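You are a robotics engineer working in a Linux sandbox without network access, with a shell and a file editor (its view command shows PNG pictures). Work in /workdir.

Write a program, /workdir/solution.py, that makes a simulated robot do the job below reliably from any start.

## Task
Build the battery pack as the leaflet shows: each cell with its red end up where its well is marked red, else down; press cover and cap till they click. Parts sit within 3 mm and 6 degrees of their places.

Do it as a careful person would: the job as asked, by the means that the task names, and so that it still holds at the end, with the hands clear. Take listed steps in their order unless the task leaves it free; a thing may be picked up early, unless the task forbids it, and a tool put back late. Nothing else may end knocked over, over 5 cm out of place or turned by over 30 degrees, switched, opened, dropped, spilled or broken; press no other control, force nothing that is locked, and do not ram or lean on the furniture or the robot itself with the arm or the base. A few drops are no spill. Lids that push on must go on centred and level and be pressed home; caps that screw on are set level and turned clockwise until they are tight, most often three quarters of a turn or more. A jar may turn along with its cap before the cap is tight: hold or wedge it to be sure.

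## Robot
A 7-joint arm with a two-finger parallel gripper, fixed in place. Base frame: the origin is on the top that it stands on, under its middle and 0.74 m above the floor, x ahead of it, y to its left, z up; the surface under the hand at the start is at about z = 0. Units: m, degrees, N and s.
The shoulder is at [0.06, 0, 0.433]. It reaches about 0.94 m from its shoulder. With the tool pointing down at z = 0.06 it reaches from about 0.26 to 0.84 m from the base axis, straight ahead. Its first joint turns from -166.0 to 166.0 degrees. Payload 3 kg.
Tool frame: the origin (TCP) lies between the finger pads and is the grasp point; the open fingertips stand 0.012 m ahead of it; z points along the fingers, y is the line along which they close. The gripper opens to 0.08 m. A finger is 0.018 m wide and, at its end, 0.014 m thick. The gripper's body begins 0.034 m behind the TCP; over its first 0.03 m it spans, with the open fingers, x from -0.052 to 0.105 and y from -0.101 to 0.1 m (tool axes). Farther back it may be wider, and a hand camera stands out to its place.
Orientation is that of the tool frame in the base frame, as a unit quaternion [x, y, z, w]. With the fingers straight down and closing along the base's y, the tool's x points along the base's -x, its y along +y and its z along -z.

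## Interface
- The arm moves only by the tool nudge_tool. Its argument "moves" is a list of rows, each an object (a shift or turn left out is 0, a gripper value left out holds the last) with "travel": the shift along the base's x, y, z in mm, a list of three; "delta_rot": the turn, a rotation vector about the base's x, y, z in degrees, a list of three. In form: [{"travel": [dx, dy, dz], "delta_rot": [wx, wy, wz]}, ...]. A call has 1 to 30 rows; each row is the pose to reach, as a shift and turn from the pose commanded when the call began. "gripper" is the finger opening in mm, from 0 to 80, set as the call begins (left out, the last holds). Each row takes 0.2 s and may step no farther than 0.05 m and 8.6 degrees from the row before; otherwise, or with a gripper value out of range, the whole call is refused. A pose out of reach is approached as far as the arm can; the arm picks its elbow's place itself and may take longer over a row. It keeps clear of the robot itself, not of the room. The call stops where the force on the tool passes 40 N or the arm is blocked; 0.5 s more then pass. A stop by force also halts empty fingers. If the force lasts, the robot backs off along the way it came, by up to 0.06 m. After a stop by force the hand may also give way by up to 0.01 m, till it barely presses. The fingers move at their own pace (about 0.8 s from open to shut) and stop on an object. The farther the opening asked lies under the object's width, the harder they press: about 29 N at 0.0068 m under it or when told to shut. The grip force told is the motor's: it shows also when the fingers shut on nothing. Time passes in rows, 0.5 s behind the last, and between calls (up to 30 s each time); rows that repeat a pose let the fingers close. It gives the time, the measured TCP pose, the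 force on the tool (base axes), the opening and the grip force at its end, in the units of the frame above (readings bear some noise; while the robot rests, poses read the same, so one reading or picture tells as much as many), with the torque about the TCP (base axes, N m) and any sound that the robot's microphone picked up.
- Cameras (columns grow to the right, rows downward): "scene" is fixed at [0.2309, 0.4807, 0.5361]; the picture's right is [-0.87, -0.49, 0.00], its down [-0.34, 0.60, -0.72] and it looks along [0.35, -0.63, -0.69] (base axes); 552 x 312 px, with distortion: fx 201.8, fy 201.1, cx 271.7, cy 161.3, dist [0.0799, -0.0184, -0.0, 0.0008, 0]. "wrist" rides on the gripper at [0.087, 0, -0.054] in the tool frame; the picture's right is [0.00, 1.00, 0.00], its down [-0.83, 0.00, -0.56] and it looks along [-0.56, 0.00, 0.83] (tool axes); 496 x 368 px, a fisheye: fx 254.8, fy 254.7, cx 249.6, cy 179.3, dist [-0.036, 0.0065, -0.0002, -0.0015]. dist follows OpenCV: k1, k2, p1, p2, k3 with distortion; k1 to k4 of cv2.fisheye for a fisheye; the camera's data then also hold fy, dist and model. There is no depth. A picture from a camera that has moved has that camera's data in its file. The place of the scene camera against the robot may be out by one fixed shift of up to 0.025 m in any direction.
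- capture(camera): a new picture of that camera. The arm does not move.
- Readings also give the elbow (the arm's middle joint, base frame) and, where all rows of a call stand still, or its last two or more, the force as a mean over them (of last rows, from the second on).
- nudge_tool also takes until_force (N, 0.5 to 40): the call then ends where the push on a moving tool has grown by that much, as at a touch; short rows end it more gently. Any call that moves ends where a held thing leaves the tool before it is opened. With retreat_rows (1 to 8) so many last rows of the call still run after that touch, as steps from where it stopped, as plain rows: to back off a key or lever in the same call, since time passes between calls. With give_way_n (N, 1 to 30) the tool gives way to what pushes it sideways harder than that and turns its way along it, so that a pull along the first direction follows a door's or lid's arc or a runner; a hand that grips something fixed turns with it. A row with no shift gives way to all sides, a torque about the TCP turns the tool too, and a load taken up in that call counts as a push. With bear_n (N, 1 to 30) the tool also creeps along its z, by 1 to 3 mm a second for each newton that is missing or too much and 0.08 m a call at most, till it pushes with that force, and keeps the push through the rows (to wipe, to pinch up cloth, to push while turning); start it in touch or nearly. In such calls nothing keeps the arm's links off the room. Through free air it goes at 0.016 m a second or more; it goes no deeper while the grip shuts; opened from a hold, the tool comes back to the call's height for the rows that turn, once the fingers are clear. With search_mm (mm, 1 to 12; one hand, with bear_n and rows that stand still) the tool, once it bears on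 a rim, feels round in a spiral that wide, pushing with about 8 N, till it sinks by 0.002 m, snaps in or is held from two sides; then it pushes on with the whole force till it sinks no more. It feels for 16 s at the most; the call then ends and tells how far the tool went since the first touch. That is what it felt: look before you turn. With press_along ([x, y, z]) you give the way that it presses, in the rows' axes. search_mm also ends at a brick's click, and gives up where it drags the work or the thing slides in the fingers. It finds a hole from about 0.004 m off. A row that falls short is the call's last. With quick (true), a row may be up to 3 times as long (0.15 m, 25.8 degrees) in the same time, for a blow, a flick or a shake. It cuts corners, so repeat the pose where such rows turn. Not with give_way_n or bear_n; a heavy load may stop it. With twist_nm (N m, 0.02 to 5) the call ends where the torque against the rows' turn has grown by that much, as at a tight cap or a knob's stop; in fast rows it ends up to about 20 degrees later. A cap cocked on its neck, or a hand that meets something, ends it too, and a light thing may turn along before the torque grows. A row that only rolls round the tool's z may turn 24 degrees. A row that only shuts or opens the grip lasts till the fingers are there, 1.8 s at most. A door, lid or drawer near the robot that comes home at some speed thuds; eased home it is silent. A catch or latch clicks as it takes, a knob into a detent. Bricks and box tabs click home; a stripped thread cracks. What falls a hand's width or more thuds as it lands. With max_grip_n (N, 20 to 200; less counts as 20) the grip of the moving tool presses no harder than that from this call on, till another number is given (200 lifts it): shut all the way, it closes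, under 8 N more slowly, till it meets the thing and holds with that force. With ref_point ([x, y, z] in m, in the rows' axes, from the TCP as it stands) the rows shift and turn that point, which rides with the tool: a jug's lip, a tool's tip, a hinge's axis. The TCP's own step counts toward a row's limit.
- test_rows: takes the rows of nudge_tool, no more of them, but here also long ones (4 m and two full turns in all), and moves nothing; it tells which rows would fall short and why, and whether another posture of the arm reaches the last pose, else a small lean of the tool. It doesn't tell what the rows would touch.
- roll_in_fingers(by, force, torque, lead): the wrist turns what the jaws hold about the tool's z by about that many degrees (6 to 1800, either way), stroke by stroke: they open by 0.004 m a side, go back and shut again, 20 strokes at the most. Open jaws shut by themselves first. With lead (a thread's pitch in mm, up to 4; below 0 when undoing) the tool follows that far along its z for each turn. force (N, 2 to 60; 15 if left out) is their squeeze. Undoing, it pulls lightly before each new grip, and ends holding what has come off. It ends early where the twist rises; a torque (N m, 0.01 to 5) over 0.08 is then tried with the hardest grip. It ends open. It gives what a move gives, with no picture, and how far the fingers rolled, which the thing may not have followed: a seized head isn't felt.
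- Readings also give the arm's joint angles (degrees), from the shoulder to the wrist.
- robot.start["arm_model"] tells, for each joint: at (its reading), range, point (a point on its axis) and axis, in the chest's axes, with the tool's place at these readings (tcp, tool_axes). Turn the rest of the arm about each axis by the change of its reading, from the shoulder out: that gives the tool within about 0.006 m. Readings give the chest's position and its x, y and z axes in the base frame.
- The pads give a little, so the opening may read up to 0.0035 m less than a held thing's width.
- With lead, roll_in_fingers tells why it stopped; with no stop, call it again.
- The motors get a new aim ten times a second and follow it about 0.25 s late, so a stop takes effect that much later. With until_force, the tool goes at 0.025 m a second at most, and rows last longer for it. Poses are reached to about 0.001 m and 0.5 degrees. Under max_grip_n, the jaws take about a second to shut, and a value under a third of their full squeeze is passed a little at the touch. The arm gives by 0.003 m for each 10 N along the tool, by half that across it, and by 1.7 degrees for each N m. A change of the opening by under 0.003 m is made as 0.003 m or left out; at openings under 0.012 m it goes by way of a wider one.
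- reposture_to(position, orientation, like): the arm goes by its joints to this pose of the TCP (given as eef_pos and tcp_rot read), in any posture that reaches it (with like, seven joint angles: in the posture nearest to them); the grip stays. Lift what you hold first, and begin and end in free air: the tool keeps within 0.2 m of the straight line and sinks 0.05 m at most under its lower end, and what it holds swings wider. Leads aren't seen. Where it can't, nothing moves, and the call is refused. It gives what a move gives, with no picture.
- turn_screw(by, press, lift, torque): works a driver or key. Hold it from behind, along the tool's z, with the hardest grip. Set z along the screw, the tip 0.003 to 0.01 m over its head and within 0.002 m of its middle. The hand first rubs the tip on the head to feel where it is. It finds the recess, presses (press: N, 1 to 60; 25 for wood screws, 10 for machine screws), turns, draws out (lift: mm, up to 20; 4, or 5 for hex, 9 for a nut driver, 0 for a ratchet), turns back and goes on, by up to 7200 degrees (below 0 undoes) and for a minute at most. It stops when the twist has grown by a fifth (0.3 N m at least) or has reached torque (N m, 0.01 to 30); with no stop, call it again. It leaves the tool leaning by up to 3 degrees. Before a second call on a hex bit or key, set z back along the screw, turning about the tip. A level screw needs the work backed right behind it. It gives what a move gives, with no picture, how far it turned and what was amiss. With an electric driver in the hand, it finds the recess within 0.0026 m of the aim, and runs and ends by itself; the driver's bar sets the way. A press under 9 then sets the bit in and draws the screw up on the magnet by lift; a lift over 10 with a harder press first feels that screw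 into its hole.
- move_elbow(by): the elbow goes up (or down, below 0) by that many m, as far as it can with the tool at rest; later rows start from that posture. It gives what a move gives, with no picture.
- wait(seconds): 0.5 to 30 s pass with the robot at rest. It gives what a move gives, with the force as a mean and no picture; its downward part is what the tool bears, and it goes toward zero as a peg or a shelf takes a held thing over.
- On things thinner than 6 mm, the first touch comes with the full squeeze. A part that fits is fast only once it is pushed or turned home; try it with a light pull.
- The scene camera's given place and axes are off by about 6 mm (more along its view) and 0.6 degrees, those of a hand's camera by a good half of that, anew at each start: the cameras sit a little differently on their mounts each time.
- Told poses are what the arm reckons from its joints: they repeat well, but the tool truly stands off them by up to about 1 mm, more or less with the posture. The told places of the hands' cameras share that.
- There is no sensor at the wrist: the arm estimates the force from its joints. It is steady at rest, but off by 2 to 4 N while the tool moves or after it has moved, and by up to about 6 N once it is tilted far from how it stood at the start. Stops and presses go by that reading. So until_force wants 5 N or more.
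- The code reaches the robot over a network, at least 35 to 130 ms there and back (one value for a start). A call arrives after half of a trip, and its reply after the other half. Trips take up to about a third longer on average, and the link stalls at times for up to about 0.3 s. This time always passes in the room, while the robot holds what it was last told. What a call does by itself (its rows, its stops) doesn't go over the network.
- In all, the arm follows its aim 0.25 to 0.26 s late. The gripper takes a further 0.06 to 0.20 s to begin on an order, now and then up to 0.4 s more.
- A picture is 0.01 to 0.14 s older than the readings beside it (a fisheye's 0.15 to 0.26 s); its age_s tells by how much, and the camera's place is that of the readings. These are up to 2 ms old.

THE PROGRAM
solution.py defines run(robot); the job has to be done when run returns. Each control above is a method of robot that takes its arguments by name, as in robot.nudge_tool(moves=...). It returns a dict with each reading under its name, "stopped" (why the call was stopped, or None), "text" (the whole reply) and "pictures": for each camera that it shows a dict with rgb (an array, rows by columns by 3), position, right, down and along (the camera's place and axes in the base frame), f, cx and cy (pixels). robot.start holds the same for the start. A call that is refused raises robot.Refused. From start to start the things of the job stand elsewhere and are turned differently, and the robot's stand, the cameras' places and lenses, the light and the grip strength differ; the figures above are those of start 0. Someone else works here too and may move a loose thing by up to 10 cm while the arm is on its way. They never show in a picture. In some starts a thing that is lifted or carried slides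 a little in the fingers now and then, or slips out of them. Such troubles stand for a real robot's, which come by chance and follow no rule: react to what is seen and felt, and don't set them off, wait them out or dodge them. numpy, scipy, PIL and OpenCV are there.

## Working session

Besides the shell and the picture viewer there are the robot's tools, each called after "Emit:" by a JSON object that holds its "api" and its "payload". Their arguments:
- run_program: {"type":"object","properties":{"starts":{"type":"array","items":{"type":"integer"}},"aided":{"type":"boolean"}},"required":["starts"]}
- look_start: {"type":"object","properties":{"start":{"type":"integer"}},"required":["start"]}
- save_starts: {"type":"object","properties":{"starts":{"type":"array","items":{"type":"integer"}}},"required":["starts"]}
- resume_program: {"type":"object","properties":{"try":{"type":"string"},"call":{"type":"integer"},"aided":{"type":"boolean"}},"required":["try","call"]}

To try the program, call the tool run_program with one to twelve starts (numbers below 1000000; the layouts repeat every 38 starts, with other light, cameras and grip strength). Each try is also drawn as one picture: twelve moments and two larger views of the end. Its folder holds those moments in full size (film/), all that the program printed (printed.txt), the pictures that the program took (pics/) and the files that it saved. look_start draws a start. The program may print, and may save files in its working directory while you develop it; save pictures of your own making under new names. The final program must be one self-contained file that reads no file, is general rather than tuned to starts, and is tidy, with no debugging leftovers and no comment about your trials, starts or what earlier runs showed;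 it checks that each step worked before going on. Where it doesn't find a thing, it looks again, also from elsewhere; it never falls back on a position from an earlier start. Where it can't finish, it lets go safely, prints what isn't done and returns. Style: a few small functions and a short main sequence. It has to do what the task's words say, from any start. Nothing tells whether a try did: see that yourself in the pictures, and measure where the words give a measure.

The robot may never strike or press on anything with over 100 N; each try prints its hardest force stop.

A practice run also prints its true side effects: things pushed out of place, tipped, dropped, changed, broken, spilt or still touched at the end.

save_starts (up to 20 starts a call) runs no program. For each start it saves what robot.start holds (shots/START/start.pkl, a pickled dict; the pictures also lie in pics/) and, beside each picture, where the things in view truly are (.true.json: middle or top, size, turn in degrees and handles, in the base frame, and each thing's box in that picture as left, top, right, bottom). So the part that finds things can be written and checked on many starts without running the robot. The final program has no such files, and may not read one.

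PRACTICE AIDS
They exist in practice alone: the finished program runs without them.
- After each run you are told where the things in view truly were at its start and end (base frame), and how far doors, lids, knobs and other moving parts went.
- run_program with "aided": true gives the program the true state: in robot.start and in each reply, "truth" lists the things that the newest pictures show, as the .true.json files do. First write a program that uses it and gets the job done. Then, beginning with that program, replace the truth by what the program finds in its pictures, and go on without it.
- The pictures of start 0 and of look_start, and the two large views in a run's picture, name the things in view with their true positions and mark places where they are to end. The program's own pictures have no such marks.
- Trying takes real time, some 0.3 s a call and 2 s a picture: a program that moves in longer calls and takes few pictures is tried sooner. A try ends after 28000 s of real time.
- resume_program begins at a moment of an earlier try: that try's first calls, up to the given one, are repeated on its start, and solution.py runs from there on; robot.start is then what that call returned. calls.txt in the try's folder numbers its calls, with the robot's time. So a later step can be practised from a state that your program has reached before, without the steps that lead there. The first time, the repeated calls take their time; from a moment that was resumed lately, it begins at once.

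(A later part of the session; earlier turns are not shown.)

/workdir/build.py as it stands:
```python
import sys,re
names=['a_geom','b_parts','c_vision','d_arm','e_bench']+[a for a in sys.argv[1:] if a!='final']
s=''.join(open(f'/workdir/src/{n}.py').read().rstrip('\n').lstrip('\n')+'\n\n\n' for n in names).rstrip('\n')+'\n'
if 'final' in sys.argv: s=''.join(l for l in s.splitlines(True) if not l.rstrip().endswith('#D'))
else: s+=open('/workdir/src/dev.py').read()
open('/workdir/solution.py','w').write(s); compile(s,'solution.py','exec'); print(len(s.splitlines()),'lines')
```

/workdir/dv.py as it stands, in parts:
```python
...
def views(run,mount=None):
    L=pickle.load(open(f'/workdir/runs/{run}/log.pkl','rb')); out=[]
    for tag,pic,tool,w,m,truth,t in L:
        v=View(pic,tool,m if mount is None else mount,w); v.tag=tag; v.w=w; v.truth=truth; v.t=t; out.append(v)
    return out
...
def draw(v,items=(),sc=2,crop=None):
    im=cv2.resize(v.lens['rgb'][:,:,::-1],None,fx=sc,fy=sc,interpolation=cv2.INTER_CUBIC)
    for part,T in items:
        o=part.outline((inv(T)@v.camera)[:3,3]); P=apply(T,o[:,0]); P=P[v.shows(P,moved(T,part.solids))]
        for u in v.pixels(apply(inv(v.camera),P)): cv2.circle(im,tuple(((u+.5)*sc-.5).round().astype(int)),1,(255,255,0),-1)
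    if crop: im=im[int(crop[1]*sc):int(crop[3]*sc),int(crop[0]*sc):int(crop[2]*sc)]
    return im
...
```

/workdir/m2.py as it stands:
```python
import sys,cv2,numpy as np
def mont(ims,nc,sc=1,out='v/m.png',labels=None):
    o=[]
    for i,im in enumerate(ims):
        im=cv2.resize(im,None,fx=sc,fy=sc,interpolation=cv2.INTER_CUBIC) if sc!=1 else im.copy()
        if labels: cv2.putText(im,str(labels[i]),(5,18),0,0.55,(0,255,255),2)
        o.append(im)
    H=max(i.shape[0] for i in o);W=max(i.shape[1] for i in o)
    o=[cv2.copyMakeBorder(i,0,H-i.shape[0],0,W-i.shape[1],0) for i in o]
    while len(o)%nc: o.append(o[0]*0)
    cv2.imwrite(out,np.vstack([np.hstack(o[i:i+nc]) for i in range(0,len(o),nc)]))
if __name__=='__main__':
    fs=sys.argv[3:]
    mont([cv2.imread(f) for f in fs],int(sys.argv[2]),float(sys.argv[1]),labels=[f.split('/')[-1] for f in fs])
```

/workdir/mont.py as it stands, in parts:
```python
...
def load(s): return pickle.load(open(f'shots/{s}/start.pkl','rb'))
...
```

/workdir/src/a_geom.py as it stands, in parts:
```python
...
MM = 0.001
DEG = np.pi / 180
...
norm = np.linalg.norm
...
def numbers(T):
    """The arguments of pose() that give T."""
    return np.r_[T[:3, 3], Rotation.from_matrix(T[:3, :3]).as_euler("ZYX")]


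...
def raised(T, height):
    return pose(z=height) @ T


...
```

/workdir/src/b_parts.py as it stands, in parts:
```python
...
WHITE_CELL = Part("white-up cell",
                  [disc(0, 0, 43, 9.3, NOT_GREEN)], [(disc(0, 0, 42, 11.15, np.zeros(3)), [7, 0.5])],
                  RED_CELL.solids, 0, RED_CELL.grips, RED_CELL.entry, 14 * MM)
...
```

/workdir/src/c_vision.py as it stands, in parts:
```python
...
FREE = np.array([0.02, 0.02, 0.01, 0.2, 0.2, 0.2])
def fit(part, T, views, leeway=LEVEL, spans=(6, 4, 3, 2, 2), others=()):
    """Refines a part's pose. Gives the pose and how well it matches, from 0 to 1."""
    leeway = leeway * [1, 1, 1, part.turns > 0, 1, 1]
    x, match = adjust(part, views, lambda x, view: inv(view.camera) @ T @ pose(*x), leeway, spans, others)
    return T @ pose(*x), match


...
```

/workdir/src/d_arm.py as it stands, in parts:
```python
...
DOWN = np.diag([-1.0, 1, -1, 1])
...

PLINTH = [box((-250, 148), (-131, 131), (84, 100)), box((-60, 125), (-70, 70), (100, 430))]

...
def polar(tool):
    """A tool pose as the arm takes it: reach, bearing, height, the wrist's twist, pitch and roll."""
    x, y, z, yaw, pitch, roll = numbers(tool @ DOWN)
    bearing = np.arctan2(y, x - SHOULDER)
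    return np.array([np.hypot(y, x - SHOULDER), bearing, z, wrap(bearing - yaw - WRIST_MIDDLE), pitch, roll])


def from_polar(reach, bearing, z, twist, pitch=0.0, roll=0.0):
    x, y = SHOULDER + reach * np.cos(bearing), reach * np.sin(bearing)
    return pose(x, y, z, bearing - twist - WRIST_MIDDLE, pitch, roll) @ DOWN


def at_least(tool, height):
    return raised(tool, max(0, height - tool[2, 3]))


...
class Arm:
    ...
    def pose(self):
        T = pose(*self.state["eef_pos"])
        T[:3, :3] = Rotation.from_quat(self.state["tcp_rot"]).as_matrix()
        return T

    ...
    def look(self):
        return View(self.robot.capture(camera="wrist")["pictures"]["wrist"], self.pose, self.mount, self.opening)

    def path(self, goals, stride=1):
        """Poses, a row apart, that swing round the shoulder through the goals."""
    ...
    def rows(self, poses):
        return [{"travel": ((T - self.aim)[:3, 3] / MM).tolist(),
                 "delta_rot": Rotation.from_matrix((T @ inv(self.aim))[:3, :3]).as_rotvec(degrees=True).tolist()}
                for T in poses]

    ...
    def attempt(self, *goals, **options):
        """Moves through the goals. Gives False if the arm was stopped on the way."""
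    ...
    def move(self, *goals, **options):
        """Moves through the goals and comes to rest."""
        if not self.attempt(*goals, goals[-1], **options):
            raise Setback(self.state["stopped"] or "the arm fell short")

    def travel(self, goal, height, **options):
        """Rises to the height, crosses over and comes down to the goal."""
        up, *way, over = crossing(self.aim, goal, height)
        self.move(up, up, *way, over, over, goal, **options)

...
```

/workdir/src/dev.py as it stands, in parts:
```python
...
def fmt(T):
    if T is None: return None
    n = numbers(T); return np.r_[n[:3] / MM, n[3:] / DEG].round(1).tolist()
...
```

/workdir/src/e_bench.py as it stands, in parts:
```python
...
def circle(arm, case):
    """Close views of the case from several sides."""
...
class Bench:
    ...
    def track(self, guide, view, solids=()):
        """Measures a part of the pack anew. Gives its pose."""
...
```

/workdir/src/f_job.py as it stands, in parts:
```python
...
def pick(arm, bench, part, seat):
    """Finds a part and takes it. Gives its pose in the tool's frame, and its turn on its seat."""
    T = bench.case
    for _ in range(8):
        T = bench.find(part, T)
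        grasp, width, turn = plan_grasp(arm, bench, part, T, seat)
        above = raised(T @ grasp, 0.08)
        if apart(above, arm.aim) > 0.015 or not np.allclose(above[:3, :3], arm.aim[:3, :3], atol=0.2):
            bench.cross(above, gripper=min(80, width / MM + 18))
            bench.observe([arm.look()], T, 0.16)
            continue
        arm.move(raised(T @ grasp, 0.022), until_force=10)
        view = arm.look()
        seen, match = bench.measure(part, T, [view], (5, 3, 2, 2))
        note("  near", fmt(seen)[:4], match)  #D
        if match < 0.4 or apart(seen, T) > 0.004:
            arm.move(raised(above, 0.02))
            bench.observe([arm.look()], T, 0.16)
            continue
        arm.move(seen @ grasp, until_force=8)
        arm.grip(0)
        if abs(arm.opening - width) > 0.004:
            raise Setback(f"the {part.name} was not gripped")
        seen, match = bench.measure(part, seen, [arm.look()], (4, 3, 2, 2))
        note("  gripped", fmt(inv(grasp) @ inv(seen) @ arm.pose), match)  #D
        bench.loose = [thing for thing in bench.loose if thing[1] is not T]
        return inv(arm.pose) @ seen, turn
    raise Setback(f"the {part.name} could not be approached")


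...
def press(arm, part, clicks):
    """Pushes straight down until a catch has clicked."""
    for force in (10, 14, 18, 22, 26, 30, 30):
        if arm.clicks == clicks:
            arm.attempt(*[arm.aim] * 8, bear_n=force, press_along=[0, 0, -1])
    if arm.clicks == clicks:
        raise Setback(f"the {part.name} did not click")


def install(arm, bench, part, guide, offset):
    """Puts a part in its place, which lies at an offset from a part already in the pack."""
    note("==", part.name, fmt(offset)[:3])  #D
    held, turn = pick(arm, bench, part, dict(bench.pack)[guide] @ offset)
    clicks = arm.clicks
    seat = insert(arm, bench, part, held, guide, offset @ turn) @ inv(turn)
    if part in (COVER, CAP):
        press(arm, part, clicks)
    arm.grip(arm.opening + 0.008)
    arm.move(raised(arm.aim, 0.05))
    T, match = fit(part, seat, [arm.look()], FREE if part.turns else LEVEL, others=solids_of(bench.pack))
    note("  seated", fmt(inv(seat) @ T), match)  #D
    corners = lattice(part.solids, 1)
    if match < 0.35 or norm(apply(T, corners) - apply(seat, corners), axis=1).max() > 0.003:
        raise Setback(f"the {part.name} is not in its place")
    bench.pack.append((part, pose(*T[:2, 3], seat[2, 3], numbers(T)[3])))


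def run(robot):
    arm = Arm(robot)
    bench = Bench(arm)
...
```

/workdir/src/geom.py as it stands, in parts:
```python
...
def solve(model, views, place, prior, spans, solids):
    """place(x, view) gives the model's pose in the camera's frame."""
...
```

```bash
cd /workdir; python - <<'EOF'
def sub(f,a,b):
    s=open(f).read(); assert a in s,(f,a); open(f,'w').write(s.replace(a,b))
sub('src/d_arm.py','''or "the arm fell short")
''','''or "the arm fell short")
        if norm((self.pose - self.aim)[:3, 3]) > 1.5 * MM and norm(self.state["wrist_force"]) < 5:
            self.aim = self.pose
''')
sub('src/f_job.py','(10, 14, 18, 22, 26, 30, 30)','(12, 20, 30, 30)')
sub('src/f_job.py','''    T, match = fit(part, seat, [arm.look()], FREE''','''    view = arm.look()
    T, match = fit(part, seat, [view], FREE''')
sub('src/f_job.py','''numbers(T)[3])))


def run''','''numbers(T)[3])))
    bench.track(guide, view)


def run''')
EOF
python build.py f_job
```

```text
790 lines
```

Emit:
{"api": "run_program", "payload": {"starts": [1,4,5,6,8,9,10,11], "aided": true}}

```text
start 1: the program ran to its end; ended at 358 s after 262 calls; force stops 0; side effects: none; picture: runs/013_start1/film.png
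truly, at the start (base frame, m): cell spacer middle [0.607, 0.361, 0.026], turned -163.0 degrees; battery cell middle [0.343, -0.006, 0.022], turned 38.0 degrees; battery cell middle [0.274, 0.198, 0.027], turned -171.0 degrees; battery cell middle [0.317, 0.372, 0.022], turned -133.0 degrees; battery cell middle [0.336, 0.154, 0.027], turned -171.0 degrees; battery cell middle [0.591, 0.203, 0.027], turned -164.0 degrees; battery cell middle [0.741, 0.108, 0.022], turned 110.0 degrees; battery cell middle [0.577, 0.254, 0.027], turned -164.0 degrees; battery cell middle [0.685, 0.104, 0.022], turned 133.0 degrees; link board middle [0.463, 0.331, 0.023], turned 78.0 degrees; battery cover middle [0.515, 0.082, 0.036], turned -161.0 degrees; terminal cap middle [0.227, 0.321, 0.008], turned 12.0 degrees; cell stand middle [0.305, 0.176, 0.009], turned 9.0 degrees; battery pack leaflet middle [0.46, 0.524, 0.133], turned 0.0 degrees; battery case middle [0.463, 0.2, 0.021], turned 0.0 degrees
truly, at the end (base frame, m): battery cover middle [0.461, 0.199, 0.068], turned 0.0 degrees; terminal cap middle [0.487, 0.199, 0.1], turned 0.0 degrees; battery case middle [0.463, 0.199, 0.021], turned 0.0 degrees; cell stand middle [0.61, 0.236, 0.009], turned 16.0 degrees; cell stand middle [0.305, 0.175, 0.009], turned 9.0 degrees; battery pack leaflet middle [0.46, 0.524, 0.133], turned 0.0 degrees; upper drill shell middle [0.853, 0.22, 0.015], turned 0.0 degrees
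The battery pack is built.

start 4: the program ran to its end; ended at 353 s after 265 calls; force stops 0; side effects: none; picture: runs/013_start4/film.png
truly, at the start (base frame, m): cell spacer middle [0.422, 0.009, 0.026], turned 64.0 degrees; battery cell middle [0.305, 0.046, 0.022], turned -167.0 degrees; battery cell middle [0.251, 0.185, 0.027], turned 165.0 degrees; battery cell middle [0.46, 0.233, 0.022], turned 180.0 degrees; battery cell middle [0.289, 0.119, 0.027], turned 165.0 degrees; battery cell middle [0.609, 0.089, 0.027], turned -173.0 degrees; battery cell middle [0.548, -0.006, 0.022], turned -112.0 degrees; battery cell middle [0.602, 0.142, 0.027], turned -173.0 degrees; battery cell middle [0.728, 0.079, 0.022], turned -13.0 degrees; link board middle [0.353, 0.289, 0.023], turned 112.0 degrees; battery cover middle [0.614, 0.272, 0.036], turned -135.0 degrees; terminal cap middle [0.14, 0.306, 0.008], turned -160.0 degrees; battery case middle [0.463, 0.15, 0.021], turned 0.0 degrees; cell stand middle [0.632, 0.119, 0.009], turned 7.0 degrees; cell stand middle [0.27, 0.152, 0.009], turned -15.0 degrees
truly, at the end (base frame, m): battery cover middle [0.461, 0.149, 0.068], turned 0.0 degrees; terminal cap middle [0.487, 0.149, 0.1], turned -180.0 degrees; battery case middle [0.463, 0.149, 0.021], turned 0.0 degrees; cell stand middle [0.632, 0.119, 0.009], turned 7.0 degrees; cell stand middle [0.27, 0.152, 0.009], turned -15.0 degrees; battery pack leaflet middle [0.433, 0.477, 0.133], turned 1.0 degrees; upper drill shell middle [0.853, 0.17, 0.015], turned 0.0 degrees
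The battery pack is built.

start 5: the program ran to its end; ended at 397 s after 283 calls; force stops 0; side effects: none; picture: runs/013_start5/film.png
truly, at the start (base frame, m): cell spacer middle [0.195, 0.373, 0.026], turned -121.0 degrees; battery cell middle [0.289, 0.016, 0.022], turned -6.0 degrees; battery cell middle [0.23, 0.138, 0.027], turned -167.0 degrees; battery cell middle [0.216, 0.278, 0.022], turned 12.0 degrees; battery cell middle [0.294, 0.097, 0.027], turned -167.0 degrees; battery cell middle [0.488, 0.195, 0.027], turned 169.0 degrees; battery cell middle [0.493, 0.023, 0.022], turned -82.0 degrees; battery cell middle [0.498, 0.248, 0.027], turned 169.0 degrees; battery cell middle [0.54, 0.313, 0.022], turned 13.0 degrees; link board middle [0.325, 0.397, 0.023], turned -162.0 degrees; battery cover middle [0.545, 0.404, 0.036], turned -34.0 degrees; terminal cap middle [0.077, 0.354, 0.008], turned -123.0 degrees; cell stand middle [0.519, 0.216, 0.009], turned -11.0 degrees; cell stand middle [0.262, 0.118, 0.009], turned 13.0 degrees
truly, at the end (base frame, m): battery cover middle [0.361, 0.249, 0.068], turned 0.0 degrees; terminal cap middle [0.387, 0.249, 0.1], turned 180.0 degrees; battery case middle [0.363, 0.249, 0.021], turned 0.0 degrees; cell stand middle [0.519, 0.216, 0.009], turned -11.0 degrees; cell stand middle [0.262, 0.118, 0.009], turned 13.0 degrees; battery pack leaflet middle [0.36, 0.574, 0.133], turned 0.0 degrees; upper drill shell middle [0.753, 0.27, 0.015], turned 0.0 degrees
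The battery pack is built.

start 6: the program ran to its end; ended at 91 s after 47 calls; force stops 0; side effects: none; picture: runs/013_start6/film.png
truly, at the start (base frame, m): cell spacer middle [0.294, 0.301, 0.026], turned 33.0 degrees; battery cell middle [0.216, 0.044, 0.022], turned -179.0 degrees; battery cell middle [0.226, 0.187, 0.027], turned -177.0 degrees; battery cell middle [0.425, 0.29, 0.022], turned -149.0 degrees; battery cell middle [0.283, 0.135, 0.027], turned -177.0 degrees; battery cell middle [0.538, 0.039, 0.027], turned -165.0 degrees; battery cell middle [0.65, 0.152, 0.022], turned 62.0 degrees; battery cell middle [0.523, 0.091, 0.027], turned -165.0 degrees; battery cell middle [0.704, 0.142, 0.022], turned -172.0 degrees; link board middle [0.428, 0.362, 0.023], turned -18.0 degrees; battery cover middle [0.616, 0.325, 0.036], turned 31.0 degrees; terminal cap middle [0.177, 0.328, 0.008], turned -19.0 degrees; cell stand middle [0.556, 0.072, 0.009], turned 15.0 degrees; battery case middle [0.463, 0.2, 0.021], turned 0.0 degrees
truly, at the end (base frame, m): cell spacer middle [0.46, 0.2, 0.04], turned 0.0 degrees; battery cell middle [0.216, 0.044, 0.022], turned -179.0 degrees; battery cell middle [0.226, 0.187, 0.027], turned -177.0 degrees; battery cell middle [0.426, 0.264, 0.022], turned -137.0 degrees; battery cell middle [0.283, 0.135, 0.027], turned -177.0 degrees; battery cell middle [0.538, 0.039, 0.027], turned -165.0 degrees; battery cell middle [0.65, 0.152, 0.022], turned 62.0 degrees; battery cell middle [0.523, 0.091, 0.027], turned -165.0 degrees; battery cell middle [0.704, 0.142, 0.022], turned -172.0 degrees; link board middle [0.428, 0.362, 0.023], turned -18.0 degrees; battery cover middle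 [0.616, 0.325, 0.036], turned 31.0 degrees; terminal cap middle [0.177, 0.328, 0.008], turned -19.0 degrees; battery case middle [0.463, 0.2, 0.021], turned 0.0 degrees; cell stand middle [0.255, 0.161, 0.009], turned 3.0 degrees; cell stand middle [0.556, 0.072, 0.009], turned 15.0 degrees; battery pack leaflet middle [0.499, 0.523, 0.133], turned 2.0 degrees
<run_path>.Setback: stopped in row 7: the held thing left the tool; the commanded pose is now the measured one

start 8: the program ran to its end; ended at 86 s after 47 calls; force stops 0; side effects: none; picture: runs/013_start8/film.png
truly, at the start (base frame, m): cell spacer middle [-0.004, 0.506, 0.026], turned -142.0 degrees; battery cell middle [0.074, 0.311, 0.022], turned -135.0 degrees; battery cell middle [0.189, 0.329, 0.027], turned -146.0 degrees; battery cell middle [0.062, 0.401, 0.022], turned 58.0 degrees; battery cell middle [0.264, 0.315, 0.027], turned -146.0 degrees; battery cell middle [0.33, 0.545, 0.027], turned -125.0 degrees; battery cell middle [0.487, 0.573, 0.022], turned -62.0 degrees; battery cell middle [0.286, 0.576, 0.027], turned -125.0 degrees; battery cell middle [0.195, 0.658, 0.022], turned 30.0 degrees; link board middle [0.124, 0.61, 0.023], turned -7.0 degrees; battery cover middle [0.277, 0.746, 0.036], turned 130.0 degrees; terminal cap middle [-0.139, 0.295, 0.008], turned -8.0 degrees; battery case middle [0.186, 0.468, 0.021], turned 45.0 degrees; cell stand middle [0.226, 0.322, 0.009], turned 34.0 degrees; battery pack leaflet middle [0.032, 0.77, 0.133], turned 45.0 degrees
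truly, at the end (base frame, m): cell spacer middle [0.184, 0.467, 0.04], turned -135.0 degrees; battery cell middle [0.074, 0.311, 0.022], turned -135.0 degrees; battery cell middle [0.189, 0.329, 0.027], turned -146.0 degrees; battery cell middle [0.074, 0.416, 0.011], turned -44.0 degrees; battery cell middle [0.264, 0.315, 0.027], turned -146.0 degrees; battery cell middle [0.33, 0.545, 0.027], turned -125.0 degrees; battery cell middle [0.487, 0.573, 0.022], turned -62.0 degrees; battery cell middle [0.286, 0.576, 0.027], turned -125.0 degrees; battery cell middle [0.195, 0.658, 0.022], turned 30.0 degrees; link board middle [0.124, 0.61, 0.023], turned -7.0 degrees; battery cover middle [0.277, 0.746, 0.036], turned 130.0 degrees; terminal cap middle [-0.139, 0.295, 0.008], turned -8.0 degrees; battery case middle [0.186, 0.468, 0.021], turned 45.0 degrees; cell stand middle [0.226, 0.322, 0.009], turned 34.0 degrees; cell stand middle [0.324, 0.583, 0.009], turned 55.0 degrees; battery pack leaflet middle [0.032, 0.77, 0.133], turned 45.0 degrees
<run_path>.Setback: stopped in row 3: the held thing left the tool; the commanded pose is now the measured one

start 9: the program ran to its end; ended at 293 s after 238 calls; force stops 0; side effects: none; picture: runs/013_start9/film.png
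truly, at the start (base frame, m): cell spacer middle [0.141, 0.338, 0.026], turned -40.0 degrees; battery cell middle [0.304, 0.051, 0.022], turned 50.0 degrees; battery cell middle [0.177, 0.207, 0.027], turned -162.0 degrees; battery cell middle [0.522, 0.299, 0.022], turned -162.0 degrees; battery cell middle [0.245, 0.172, 0.027], turned -162.0 degrees; battery cell middle [0.524, 0.095, 0.027], turned 169.0 degrees; battery cell middle [0.63, -0.044, 0.022], turned 153.0 degrees; battery cell middle [0.534, 0.148, 0.027], turned 169.0 degrees; battery cell middle [0.679, 0.159, 0.022], turned -125.0 degrees; link board middle [0.442, 0.336, 0.023], turned 116.0 degrees; battery cover middle [0.633, 0.245, 0.036], turned -11.0 degrees; terminal cap middle [0.398, 0.083, 0.008], turned 124.0 degrees; cell stand middle [0.211, 0.19, 0.009], turned 18.0 degrees; battery pack leaflet middle [0.47, 0.524, 0.133], turned -1.0 degrees; battery case middle [0.413, 0.2, 0.021], turned 0.0 degrees
truly, at the end (base frame, m): cell spacer middle [0.411, 0.198, 0.04], turned -180.0 degrees; battery cell middle [0.398, 0.185, 0.035], turned 80.0 degrees; battery cell middle [0.177, 0.207, 0.027], turned -162.0 degrees; battery cell middle [0.372, 0.211, 0.036], turned -98.0 degrees; battery cell middle [0.424, 0.185, 0.036], turned -131.0 degrees; battery cell middle [0.398, 0.211, 0.036], turned -166.0 degrees; battery cell middle [0.45, 0.185, 0.036], turned -147.0 degrees; battery cell middle [0.372, 0.185, 0.035], turned 169.0 degrees; battery cell middle [0.424, 0.211, 0.036], turned -125.0 degrees; link board middle [0.442, 0.336, 0.023], turned 116.0 degrees; battery cover middle [0.633, 0.245, 0.036], turned -11.0 degrees; terminal cap middle [0.398, 0.083, 0.008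], turned 124.0 degrees; cell stand middle [0.211, 0.19, 0.009], turned 18.0 degrees; battery case middle [0.413, 0.199, 0.021], turned 0.0 degrees; cell stand middle [0.555, 0.116, 0.009], turned -11.0 degrees; battery pack leaflet middle [0.47, 0.524, 0.133], turned -1.0 degrees
<run_path>.Setback: the white-up cell could not be approached

start 10: the program ran to its end; ended at 347 s after 245 calls; force stops 0; side effects: none; picture: runs/013_start10/film.png
truly, at the start (base frame, m): cell spacer middle [0.337, 0.398, 0.026], turned -97.0 degrees; battery cell middle [0.37, 0.112, 0.022], turned -63.0 degrees; battery cell middle [0.263, 0.242, 0.027], turned 180.0 degrees; battery cell middle [0.284, 0.296, 0.022], turned 155.0 degrees; battery cell middle [0.317, 0.188, 0.027], turned 180.0 degrees; battery cell middle [0.601, 0.243, 0.027], turned -179.0 degrees; battery cell middle [0.692, 0.15, 0.022], turned -58.0 degrees; battery cell middle [0.6, 0.297, 0.027], turned -179.0 degrees; battery cell middle [0.717, 0.386, 0.022], turned -163.0 degrees; link board middle [0.464, 0.402, 0.023], turned -36.0 degrees; battery cover middle [0.524, 0.048, 0.036], turned -169.0 degrees; terminal cap middle [0.243, 0.427, 0.008], turned -53.0 degrees; battery case middle [0.463, 0.25, 0.021], turned 0.0 degrees
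truly, at the end (base frame, m): battery cover middle [0.461, 0.249, 0.068], turned 1.0 degrees; terminal cap middle [0.487, 0.249, 0.1], turned -179.0 degrees; battery case middle [0.463, 0.249, 0.021], turned 0.0 degrees; cell stand middle [0.626, 0.27, 0.009], turned 1.0 degrees; cell stand middle [0.289, 0.214, 0.009], turned 0.0 degrees; battery pack leaflet middle [0.46, 0.574, 0.133], turned 0.0 degrees; upper drill shell middle [0.853, 0.27, 0.015], turned 0.0 degrees
The battery pack is built.

start 11: the program ran to its end; ended at 321 s after 248 calls; force stops 0; side effects: none; picture: runs/013_start11/film.png
truly, at the start (base frame, m): cell spacer middle [0.228, 0.383, 0.026], turned 111.0 degrees; battery cell middle [0.302, 0.061, 0.022], turned -29.0 degrees; battery cell middle [0.373, 0.127, 0.027], turned 169.0 degrees; battery cell middle [0.634, 0.405, 0.022], turned 67.0 degrees; battery cell middle [0.415, 0.063, 0.027], turned 169.0 degrees; battery cell middle [0.576, 0.14, 0.027], turned 173.0 degrees; battery cell middle [0.732, 0.246, 0.022], turned 100.0 degrees; battery cell middle [0.583, 0.194, 0.027], turned 173.0 degrees; battery cell middle [0.73, 0.331, 0.022], turned -70.0 degrees; link board middle [0.467, 0.383, 0.023], turned 33.0 degrees; battery cover middle [0.638, 0.307, 0.036], turned 2.0 degrees; terminal cap middle [0.225, 0.261, 0.008], turned 38.0 degrees; battery pack leaflet middle [0.46, 0.574, 0.133], turned 0.0 degrees; battery case middle [0.463, 0.25, 0.021], turned 0.0 degrees; cell stand middle [0.394, 0.095, 0.009], turned -11.0 degrees
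truly, at the end (base frame, m): link board middle [0.459, 0.249, 0.08], turned 0.0 degrees; battery cover middle [0.46, 0.249, 0.068], turned 0.0 degrees; terminal cap middle [0.225, 0.261, 0.008], turned 38.0 degrees; battery case middle [0.462, 0.249, 0.021], turned 0.0 degrees; cell stand middle [0.393, 0.095, 0.009], turned -12.0 degrees; battery pack leaflet middle [0.46, 0.574, 0.133], turned 0.0 degrees; cell stand middle [0.605, 0.164, 0.009], turned -7.0 degrees
<run_path>.Setback: the cap is out of reach
```

```bash
cd /workdir; for s in 6 8; do echo "--- $s"; grep -v "  seen\|^ " runs/013_start$s/notes.txt | tail -9 | cut -c1-330; done; echo; grep -v "^ " runs/013_start9/notes.txt | tail -32 | cut -c1-170; grep -v "^ " runs/013_start11/notes.txt | tail -12 | cut -c1-200;  grep -h "SLID" runs/013*/notes.txt
```

```text
--- 6
[16]   plan red-up cell [424.7, 290.4, -0.0, 0.0] grasp [0.0, 0.0, 44.0, 90.0, 0.0, 0.0] cost 0.18 twists [ -6. -44.]
[17]   near [424.8, 290.6, -0.0, -0.0] 0.79
[17]    mv t=89 {'gripper': 0.0} err [ 0.1 -0.6 -0.1]   F [-0.4, -0.7, 1.3] w 21.20 40.70
[18]   gripped [1.3, -0.3, 0.1, 0.2, -0.1, -0.2] 0.74
[18]    mv t=91 {} err [ 1.8 16.2  0.4] the held thing left the tool; the commanded pose is now the measured one  F [0.4, 0.0, 2.0] w 0.00 32.10
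[18] Traceback (most recent call last):
<run_path>.Setback: stopped in row 7: the held thing left the tool; the commanded pose is now the measured one

[18] cpu 24.65
--- 8
[16]   plan red-up cell [62.0, 400.2, -0.0, 0.0] grasp [0.0, 0.0, 44.0, 150.0, 0.0, 0.0] cost 0.20 twists [-15. -41.]
[17]   near [61.1, 400.7, 0.0, 0.0] 0.85
[17]    mv t=85 {'gripper': 0.0} err [-0.1 -0.2  0.1]   F [-0.5, 0.2, 0.8] w 21.30 27.30
[18]   gripped [-0.1, -0.2, -0.1, 0.3, 0.0, 0.0] 0.87
[18]    mv t=86 {} err [-85.  -46.8   0.1] the held thing left the tool; the commanded pose is now the measured one  F [-0.2, 0.0, 0.1] w 0.00 20.40
[18] Traceback (most recent call last):
<run_path>.Setback: stopped in row 3: the held thing left the tool; the commanded pose is now the measured one

[18] cpu 24.53

[51]   plan white-up cell [177.8, 206.9, 5.0, -0.0] grasp [0.0, 0.0, 44.0, 30.0, 15.0, -0.0] cost 1.81 twists [75. 13.]
[52]   near [177.4, 206.2, 5.0, -0.0] 0.18
[53]   seen cell stand [211.7, 189.5, 0.0, 18.5] 0.78
[53]   seen white-up cell [177.5, 206.7, 5.0, -0.0] 0.75
[53]   plan white-up cell [177.5, 206.7, 5.0, -0.0] grasp [0.0, 0.0, 44.0, 30.0, 15.0, -0.0] cost 1.81 twists [75. 13.]
[54]   near [177.3, 206.7, 5.0, -0.0] 0.18
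[55]   seen cell stand [211.8, 189.9, 0.0, 18.4] 0.79
[55]   seen white-up cell [177.4, 207.1, 5.0, -0.0] 0.73
[55]   plan white-up cell [177.4, 207.1, 5.0, -0.0] grasp [0.0, 0.0, 44.0, 30.0, 15.0, -0.0] cost 1.81 twists [75. 13.]
[56]   near [177.4, 206.8, 5.0, -0.0] 0.16
[57]   seen cell stand [211.6, 190.0, 0.0, 18.5] 0.79
[57]   seen white-up cell [177.3, 207.2, 5.0, -0.0] 0.67
[57]   plan white-up cell [177.3, 207.2, 5.0, -0.0] grasp [0.0, 0.0, 44.0, 30.0, 15.0, -0.0] cost 1.81 twists [75. 13.]
[58]   near [177.3, 207.1, 5.0, -0.0] 0.21
[59]   seen cell stand [211.8, 189.8, 0.0, 18.5] 0.79
[59]   seen white-up cell [177.6, 206.9, 5.0, -0.0] 0.82
[59]   plan white-up cell [177.6, 206.9, 5.0, -0.0] grasp [0.0, 0.0, 44.0, 30.0, 15.0, -0.0] cost 1.81 twists [75. 13.]
[60]   near [177.3, 206.3, 5.0, -0.0] 0.19
[61]   seen cell stand [211.6, 190.1, 0.0, 18.4] 0.78
[61]   seen white-up cell [177.3, 207.2, 5.0, -0.0] 0.74
[61]   plan white-up cell [177.3, 207.2, 5.0, -0.0] grasp [0.0, 0.0, 44.0, 30.0, 15.0, -0.0] cost 1.81 twists [75. 13.]
[62]   near [177.4, 206.8, 5.0, -0.0] 0.16
[63]   seen cell stand [211.6, 189.4, 0.0, 18.6] 0.78
[63]   seen white-up cell [177.2, 206.6, 5.0, -0.0] 0.66
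[63]   plan white-up cell [177.2, 206.6, 5.0, -0.0] grasp [0.0, 0.0, 44.0, 30.0, 15.0, -0.0] cost 1.81 twists [75. 13.]
[64]   near [177.0, 206.9, 5.0, -0.0] 0.14
[65]   seen cell stand [211.4, 189.9, 0.0, 18.6] 0.79
[65]   seen white-up cell [177.1, 206.9, 5.0, -0.0] 0.72
[65] Traceback (most recent call last):
<run_path>.Setback: the white-up cell could not be approached

[65] cpu 54.13
[66]   lowered [-0.6, 0.7, 1.7, -0.1, 0.3, 0.2]
[66]    mv t=309 {'bear_n': 12, 'press_along': [0, 0, -1]} err [ 0.1  0.7 -1.3]  {'heard': 'snap'} F [-0.6, 2.6, 12.3] w 33.40 41.10
[66]    mv t=312 {} err [-1.4 -1.5 -5.1]   F [-0.1, 1.0, 0.1] w 41.40 0.00
[67]   seated [-0.6, 0.8, 0.2, -0.5, 0.2, -0.2] 0.75
[67]   track spacer [0.0, -1.9, 14.3, 0.1] 0.00
[67] == cap [26.0, 0.0, 60.5]
[67]   plan cap [225.2, 260.7, 0.0, 38.1] grasp [0.0, 0.0, 15.0, 180.0, 0.0, 0.0] cost 0.89 twists [-115.   76.]
[68]   seen cap [224.9, 260.4, 0.0, 37.6] 0.96
[68] Traceback (most recent call last):
<run_path>.Setback: the cap is out of reach

[68] cpu 46.58
[59]   in hand [ 0.2 -0.5  0.6  0.1] 0.63 0.83 SLID
[66]   in hand [ 1.4 -1.3 -0.3 -0.1] 0.31 0.75 SLID
[72]   in hand [ 0.7 -0.6 -0.4 -0.2] 0.61 0.78 SLID
[59]   in hand [ 1.2 -1.2 -0.  -0.1] 0.65 0.90 SLID
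[39]   in hand [ 0.5 -0.3 -1.2 -0.1] 0.63 0.81 SLID
[44]   in hand [ 0.8 -0.7 -1.2 -0.1] 0.51 0.69 SLID
[54]   in hand [ 0.8 -0.3 -1.6 -0. ] 0.56 0.72 SLID
[30]   in hand [-0.5 -0.2  4.1  0. ] 0.51 0.89 SLID
[45]   in hand [ 0.6 -0.5 -1.1 -0.1] 0.62 0.77 SLID
[73]   in hand [ 0.8 -0.6  1.9 -0.1] 0.56 0.91 SLID
[68]   in hand [ 0.8 -1.  -0.3 -0.1] 0.39 0.65 SLID
[74]   in hand [ 1.6 -1.5 -1.7 -0.2] 0.58 0.80 SLID
```

```bash
cd /workdir; python - <<'EOF'
from dv import *
V=views('013_start9')
T=pose(.1773,.2067,.005)
mont([draw(V[i-1],[(WHITE_CELL,T)],2,(130,130,370,330)) for i in (52,53)]+[draw(V[51],[],2,(130,130,370,330))],3)
EOF
tail -30 runs/013_start11/calls.txt | cut -c1-100 | awk '{print $4}' | sort | uniq -c
```

```text
      2 capture
      5 nudge_tool
     23 test_rows
```

View /workdir/v/m.png

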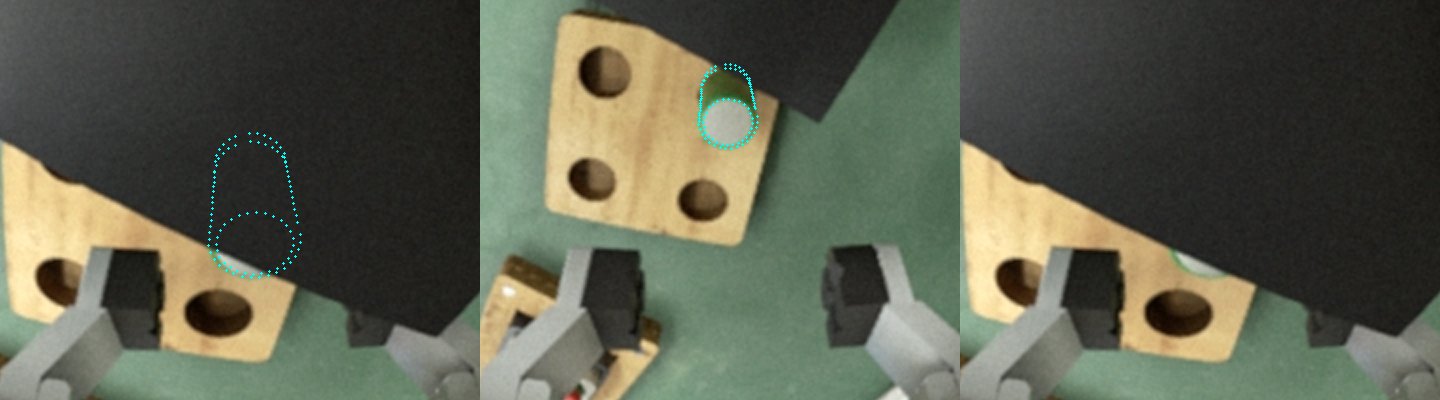

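```bash
cd /workdir; cat > t16.py <<'EOF'
from dv import *
V=views('013_start9')
def ray(v,uv):
    L=v.lens; K=np.array([[L['f'],0,L['cx']],[0,L['fy'],L['cy']],[0,0,1]])
    p=cv2.fisheye.undistortPoints(np.array([[uv]],float),K,np.array(L['dist'][:4],float))[0,0]
    d=v.camera[:3,:3]@np.r_[p,1]; return v.camera[:3,3],d/norm(d)
def tri(obs):
    A=0;b=0
    for i,uv in obs:
        o,d=ray(V[i-1],uv); M=np.eye(3)-np.outer(d,d); A=A+M; b=b+M@o
    return np.linalg.solve(A,b)
print(tri([(53,(300,190.5)),(52,(348,298))]), V[51].camera[:3,3])
for i,uv in [(52,(130,200)),(52,(348,298)),(53,(300,190.5)),(53,(338,130)),(53,(195,132))]:
    o,d=ray(V[i-1],uv); print(o+d*(0.1-o[2])/d[2])
ims=[]
for s in (9,7,0,3,6,13,18,21,32,11,8,24):
    d=pickle.load(open(f'shots/{s}/start.pkl','rb')); p=d['pictures']['scene']; im=cv2.resize(p['rgb'][:,:,::-1],None,fx=.8,fy=.8)
    R=np.array([p['right'],p['down'],p['along']]); K=np.array([[p['f'],0,p['cx']],[0,p['fy'],p['cy']],[0,0,1]])
    P=np.array([[.148,.131,.1],[.148,-.131,.1],[-.2,-.131,.1],[-.2,.131,.1]]); P=np.concatenate([np.linspace(P[i],P[(i+1)%4],12) for i in range(4)])
    Q=(P-p['position'])@R.T; Q=Q[Q[:,2]>0.05]
    for u in cv2.projectPoints(Q,np.zeros(3),np.zeros(3),K,np.array(p['dist'],float))[0][:,0]: cv2.circle(im,tuple((u*.8).astype(int).tolist()),1,(255,255,0),-1)
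    ims.append(cv2.resize(im,(442,250)))
mont(ims,3,labels=[str(s) for s in (9,7,0,3,6,13,18,21,32,11,8,24)])
EOF
python t16.py
```

```text
[0.14665048 0.21583374 0.10257488] [0.11676989 0.16697687 0.14802067]
[0.1490135  0.15485614 0.1       ]
[0.14859652 0.21844164 0.1       ]
[0.1470282  0.21699954 0.1       ]
[0.10853081 0.21644795 0.1       ]
[0.14675754 0.15346779 0.1       ]
```

View /workdir/v/m.png

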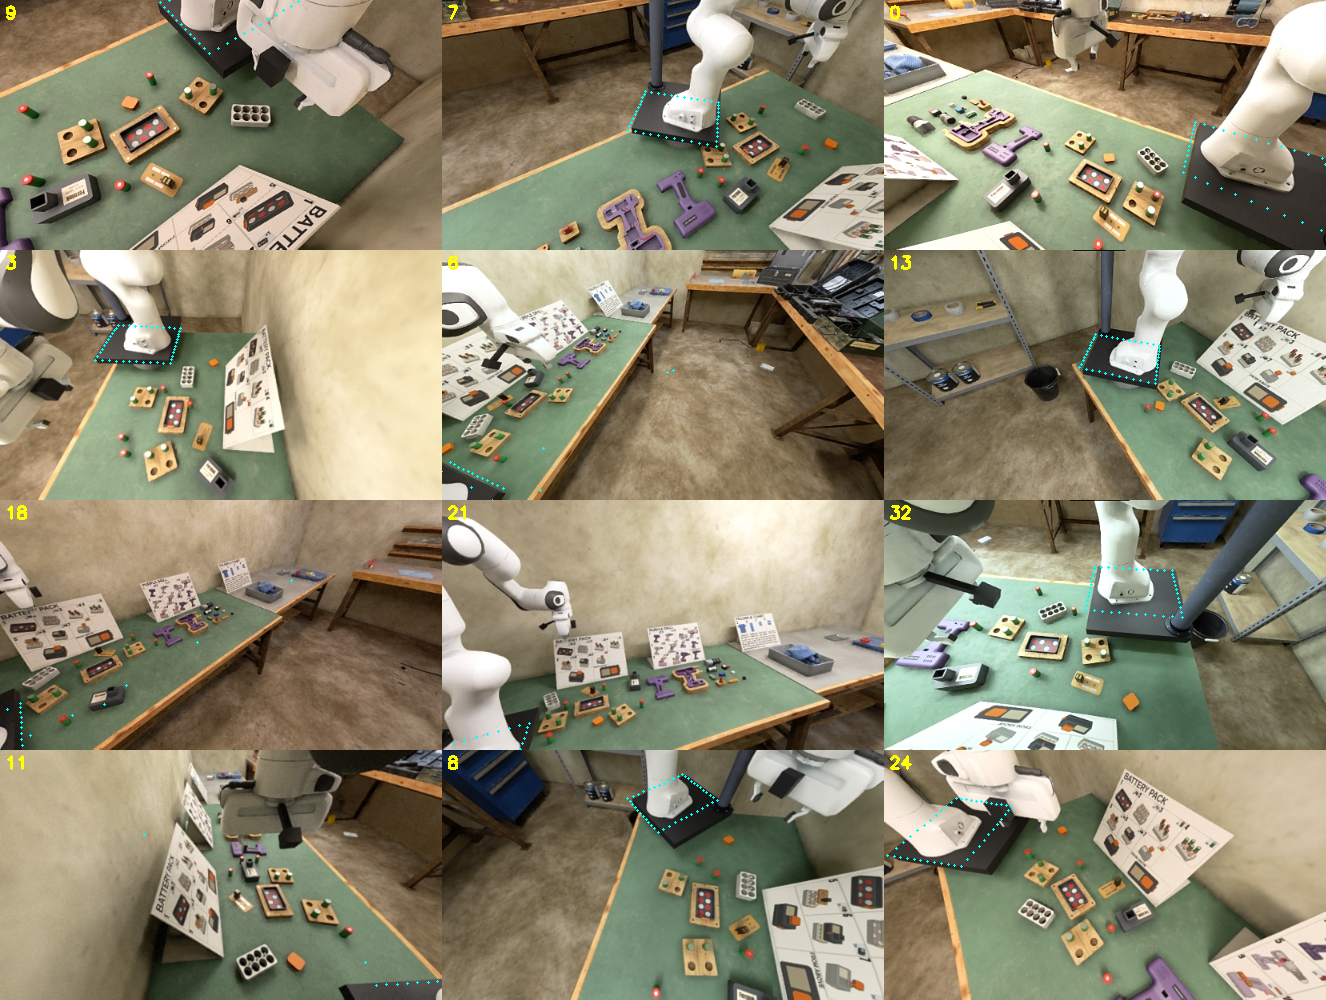

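```bash
cd /workdir; sed -i 's/PLINTH = \[box((-250, 148), (-131, 131), (84, 100))/PLINTH = [box((-200, 148), (-131, 217), (75, 100))/' src/d_arm.py; grep -n "PLINTH =" src/d_arm.py; tail -26 runs/013_start11/calls.txt | head -8
cat > src/x_dbg.py <<'EOF'
def run(robot):
    class A(Arm):
        def __init__(self, robot):
            self.robot, self.state = robot, robot.start; self.aim = self.pose
    arm = A(robot)
    print(arm.state['joint angles'], fmt(arm.pose @ DOWN))
    pick = pose(.2249, .2604, .015, (37.6 + 180) * DEG) @ DOWN
    put = pose(.486, .249, .1075, 0) @ DOWN
    for goals in ([raised(pick, .1)], [raised(pick, .1), pick], [raised(pick, 0.1), pick, raised(pick, 0.1), raised(put, 0.08), put]):
        r = robot.test_rows(moves=arm.rows(arm.path(goals, 3))); print({k: v for k, v in r.items() if k != 'text'}); print(r['text'] if isinstance(r, dict) else r)
EOF
python build.py x_dbg
```

```text
10:PLINTH = [box((-200, 148), (-131, 217), (75, 100)), box((-60, 125), (-70, 70), (100, 430))]
223 312.4 s test_rows
224 312.4 s test_rows
225 312.5 s test_rows
226 317.3 s nudge_tool
227 318.3 s nudge_tool
228 318.4 s capture
229 319.0 s test_rows
230 319.1 s test_rows
643 lines
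```

```bash
cd /workdir; sed -i "s/; print({k: v for k, v in r.items() if k != 'text'}); print(r\['text'\] if isinstance(r, dict) else r)/; print(r)/" src/x_dbg.py; python build.py x_dbg
```

```text
643 lines
```

Emit:
{"api": "resume_program", "payload": {"try": "013_start11", "call": 228}}

```text
start 11: the program ran to its end; ended at 319 s after 3 calls; force stops 0; side effects: none; picture: runs/014_start11/film.png
truly, at the start (base frame, m): cell spacer middle [0.228, 0.383, 0.026], turned 111.0 degrees; battery cell middle [0.302, 0.061, 0.022], turned -29.0 degrees; battery cell middle [0.373, 0.127, 0.027], turned 169.0 degrees; battery cell middle [0.634, 0.405, 0.022], turned 67.0 degrees; battery cell middle [0.415, 0.063, 0.027], turned 169.0 degrees; battery cell middle [0.576, 0.14, 0.027], turned 173.0 degrees; battery cell middle [0.732, 0.246, 0.022], turned 100.0 degrees; battery cell middle [0.583, 0.194, 0.027], turned 173.0 degrees; battery cell middle [0.73, 0.331, 0.022], turned -70.0 degrees; link board middle [0.467, 0.383, 0.023], turned 33.0 degrees; battery cover middle [0.638, 0.307, 0.036], turned 2.0 degrees; terminal cap middle [0.225, 0.261, 0.008], turned 38.0 degrees; battery pack leaflet middle [0.46, 0.574, 0.133], turned 0.0 degrees; battery case middle [0.463, 0.25, 0.021], turned 0.0 degrees; cell stand middle [0.394, 0.095, 0.009], turned -11.0 degrees
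truly, at the end (base frame, m): link board middle [0.459, 0.249, 0.08], turned 0.0 degrees; battery cover middle [0.46, 0.249, 0.068], turned 0.0 degrees; terminal cap middle [0.225, 0.261, 0.008], turned 38.0 degrees; battery case middle [0.462, 0.249, 0.021], turned 0.0 degrees; cell stand middle [0.393, 0.095, 0.009], turned -12.0 degrees; battery pack leaflet middle [0.46, 0.574, 0.133], turned 0.0 degrees; cell stand middle [0.605, 0.164, 0.009], turned -7.0 degrees
[-6.2, 22.5, 44.8, 160.6, -78.4, 16.1, -104.0] [226.0, 261.1, 130.1, -141.8, -0.3, 0.1]
{'stopped': None, 'text': 'every row is in reach', 'every row is in reach': '', 'pictures': {}}
{'stopped': None, 'text': 'every row is in reach', 'every row is in reach': '', 'pictures': {}}
{'stopped': None, 'text': 'would fall short: row 12, 13, 14 (row 12: joint 7 at its end (1 is at the shoulder); short by 0.008 m and 90.0 degrees; another posture of the arm reaches the last pose)', 'would fall short': 'row 12, 13, 14 (row 12: joint 7 at its end (1 is at the shoulder); short by 0.008 m and 90.0 degrees; another posture of the arm reaches the last pose)', 'pictures': {}}
```

```bash
cd /workdir; cat > moved.py <<'EOF'
import sys,re,glob,numpy as np
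for f in sorted(glob.glob(f'runs/{sys.argv[1]}*/notes.txt')):
    first=None; pk=[]; cur=None
    for l in open(f):
        if '] ==' in l: first=None; pk.append(0); cur=l.split('==')[1].split('[')[0].strip()
        if '  peck' in l: pk[-1]+=1
        m=re.search(r'plan (.*?) \[(.*?)\]',l)
        if m:
            p=np.array(eval(m.group(2)))
            if first is not None and np.linalg.norm(p[:2]-first[:2])>5: print('   MOVED',f,l[:6],cur,first,p)
            first=p
    print(f.split('/')[1],'pecks',pk)
EOF
python moved.py 01[123]
```

```text
011_start0 pecks [8, 1, 1, 1, 1, 1, 1, 1, 1, 1, 3]
011_start2 pecks [1, 1, 1, 1, 1, 1, 1, 1, 1, 1, 1]
011_start3 pecks [1, 1, 1, 3, 1, 1, 1, 1, 1, 1, 3]
011_start7 pecks [1, 1, 5, 11, 6, 2, 1]
   MOVED runs/012_start0/notes.txt [16]   red-up cell [303.1 411.1   0.    0. ] [265.3 449.8  -0.   -0. ]
012_start0 pecks [1, 1, 1, 1, 1, 1, 1, 1, 1, 1, 1, 0]
012_start2 pecks [1, 1, 1, 1, 1, 1, 1, 1, 1, 1, 2, 0]
012_start3 pecks [1, 1, 1, 1, 3, 1, 1, 1, 1, 1, 5, 4]
   MOVED runs/012_start7/notes.txt [13]   spacer [579.4 261.3  -0.  136.2] [495.1 269.6  -0.  139.3]
012_start7 pecks [1, 2, 2, 3, 1, 1, 1, 1, 1, 1, 15, 1]
013_start1 pecks [1, 1, 1, 1, 1, 1, 2, 1, 1, 1, 10, 1]
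013_start10 pecks [1, 1, 1, 1, 1, 1, 1, 1, 1, 1, 2, 1]
013_start11 pecks [1, 1, 1, 1, 1, 1, 1, 1, 1, 1, 2, 0]
013_start4 pecks [1, 1, 1, 11, 1, 1, 1, 1, 1, 1, 2, 1]
013_start5 pecks [1, 1, 1, 1, 1, 1, 1, 1, 1, 1, 17, 1]
013_start6 pecks [1, 0]
013_start8 pecks [1, 0]
013_start9 pecks [1, 1, 1, 1, 1, 1, 1, 1, 0]
```

```bash
cd /workdir; python - <<'EOF'
import pickle
d=pickle.load(open('shots/0/start.pkl','rb'))
print(d['arm_model'])
print([k for k in d])
EOF
```

```text
{'at': [6.54, -5.52, 3.96, 137.22, 0.52, 48.21, 10.05], 'range': [[-164.0, 164.0], [-99.0, 99.0], [-164.0, 164.0], [6.0, 174.0], [-164.0, 164.0], [-33.0, 179.0], [-209.0, 119.0]], 'point': [[0.06, 0.0, 0.0], [0.06, 0.0, 0.0], [0.0298, -0.0035, 0.3146], [0.1105, 0.0115, 0.3225], [0.4466, 0.0724, 0.1286], [0.4466, 0.0724, 0.1286], [0.5334, 0.0879, 0.0218]], 'axis': [[0.0, 0.0, 1.0], [-0.1138, 0.9935, 0.0], [-0.0956, -0.011, 0.9954], [-0.1818, 0.9833, -0.0066], [0.735, 0.1314, -0.6653], [-0.1758, 0.9844, 0.0002], [0.0015, 0.0005, -1.0]], 'slides': [False, False, False, False, False, False, False], 'tcp': [0.5336, 0.0879, -0.0782], 'tool_axes': [[-1.0, -0.0014, -0.0015], [-0.0014, 1.0, 0.0005], [0.0015, 0.0005, -1.0]]}
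['stopped', 'text', 'time', 'eef_pos', 'tcp_rot', 'wrist_force', 'wrist_torque', 'gripper_width', 'finger_force', 'joint angles', 'elbow', 'chest position', 'chest axes', 'pictures', 'arm_model']
```

```bash
cd /workdir; tail -2 runs/012_start7/calls.txt
cat > src/x_dbg.py <<'EOF'
def run(robot):
    class A(Arm):
        def __init__(self, robot):
            self.robot, self.state, self.clicks = robot, robot.start, 0; self.aim = self.pose
    arm = A(robot)
    arm.move(raised(arm.aim, .05), gripper=22)
    for twist, leans in ((45, (20, 35, 45, 55, 65, 75)), (-135, (-20, -30, -40, -50, -60)), (-45, (45, 60, 70)), (-135, (45, 55))):
        for lean in leans:
            T = from_polar(0.43, 0.33, 0.11, twist * DEG, lean * DEG)
            try:
                arm.travel(T, 0.2 if lean == leans[0] else 0.11)
                arm.attempt(raised(T, -0.02), until_force=6) and arm.attempt(*[raised(T, -0.02 - 0.002 * k) for k in range(1, 50)], until_force=6)
                s = arm.state
                print(twist, lean, 'z', round(arm.pose[2, 3] / MM, 1), 'pitch', round(polar(arm.pose)[4] / DEG, 1), 'F', s['wrist_force'], 'M', s['wrist_torque'], s['joint angles'], (s['stopped'] or '')[:50])
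                arm.move(at_least(arm.aim, 0.11))
            except Setback as e: print(twist, lean, e)
EOF
python build.py x_dbg
```

```text
330 459.6 s capture
331 460.8 s nudge_tool
649 lines
```

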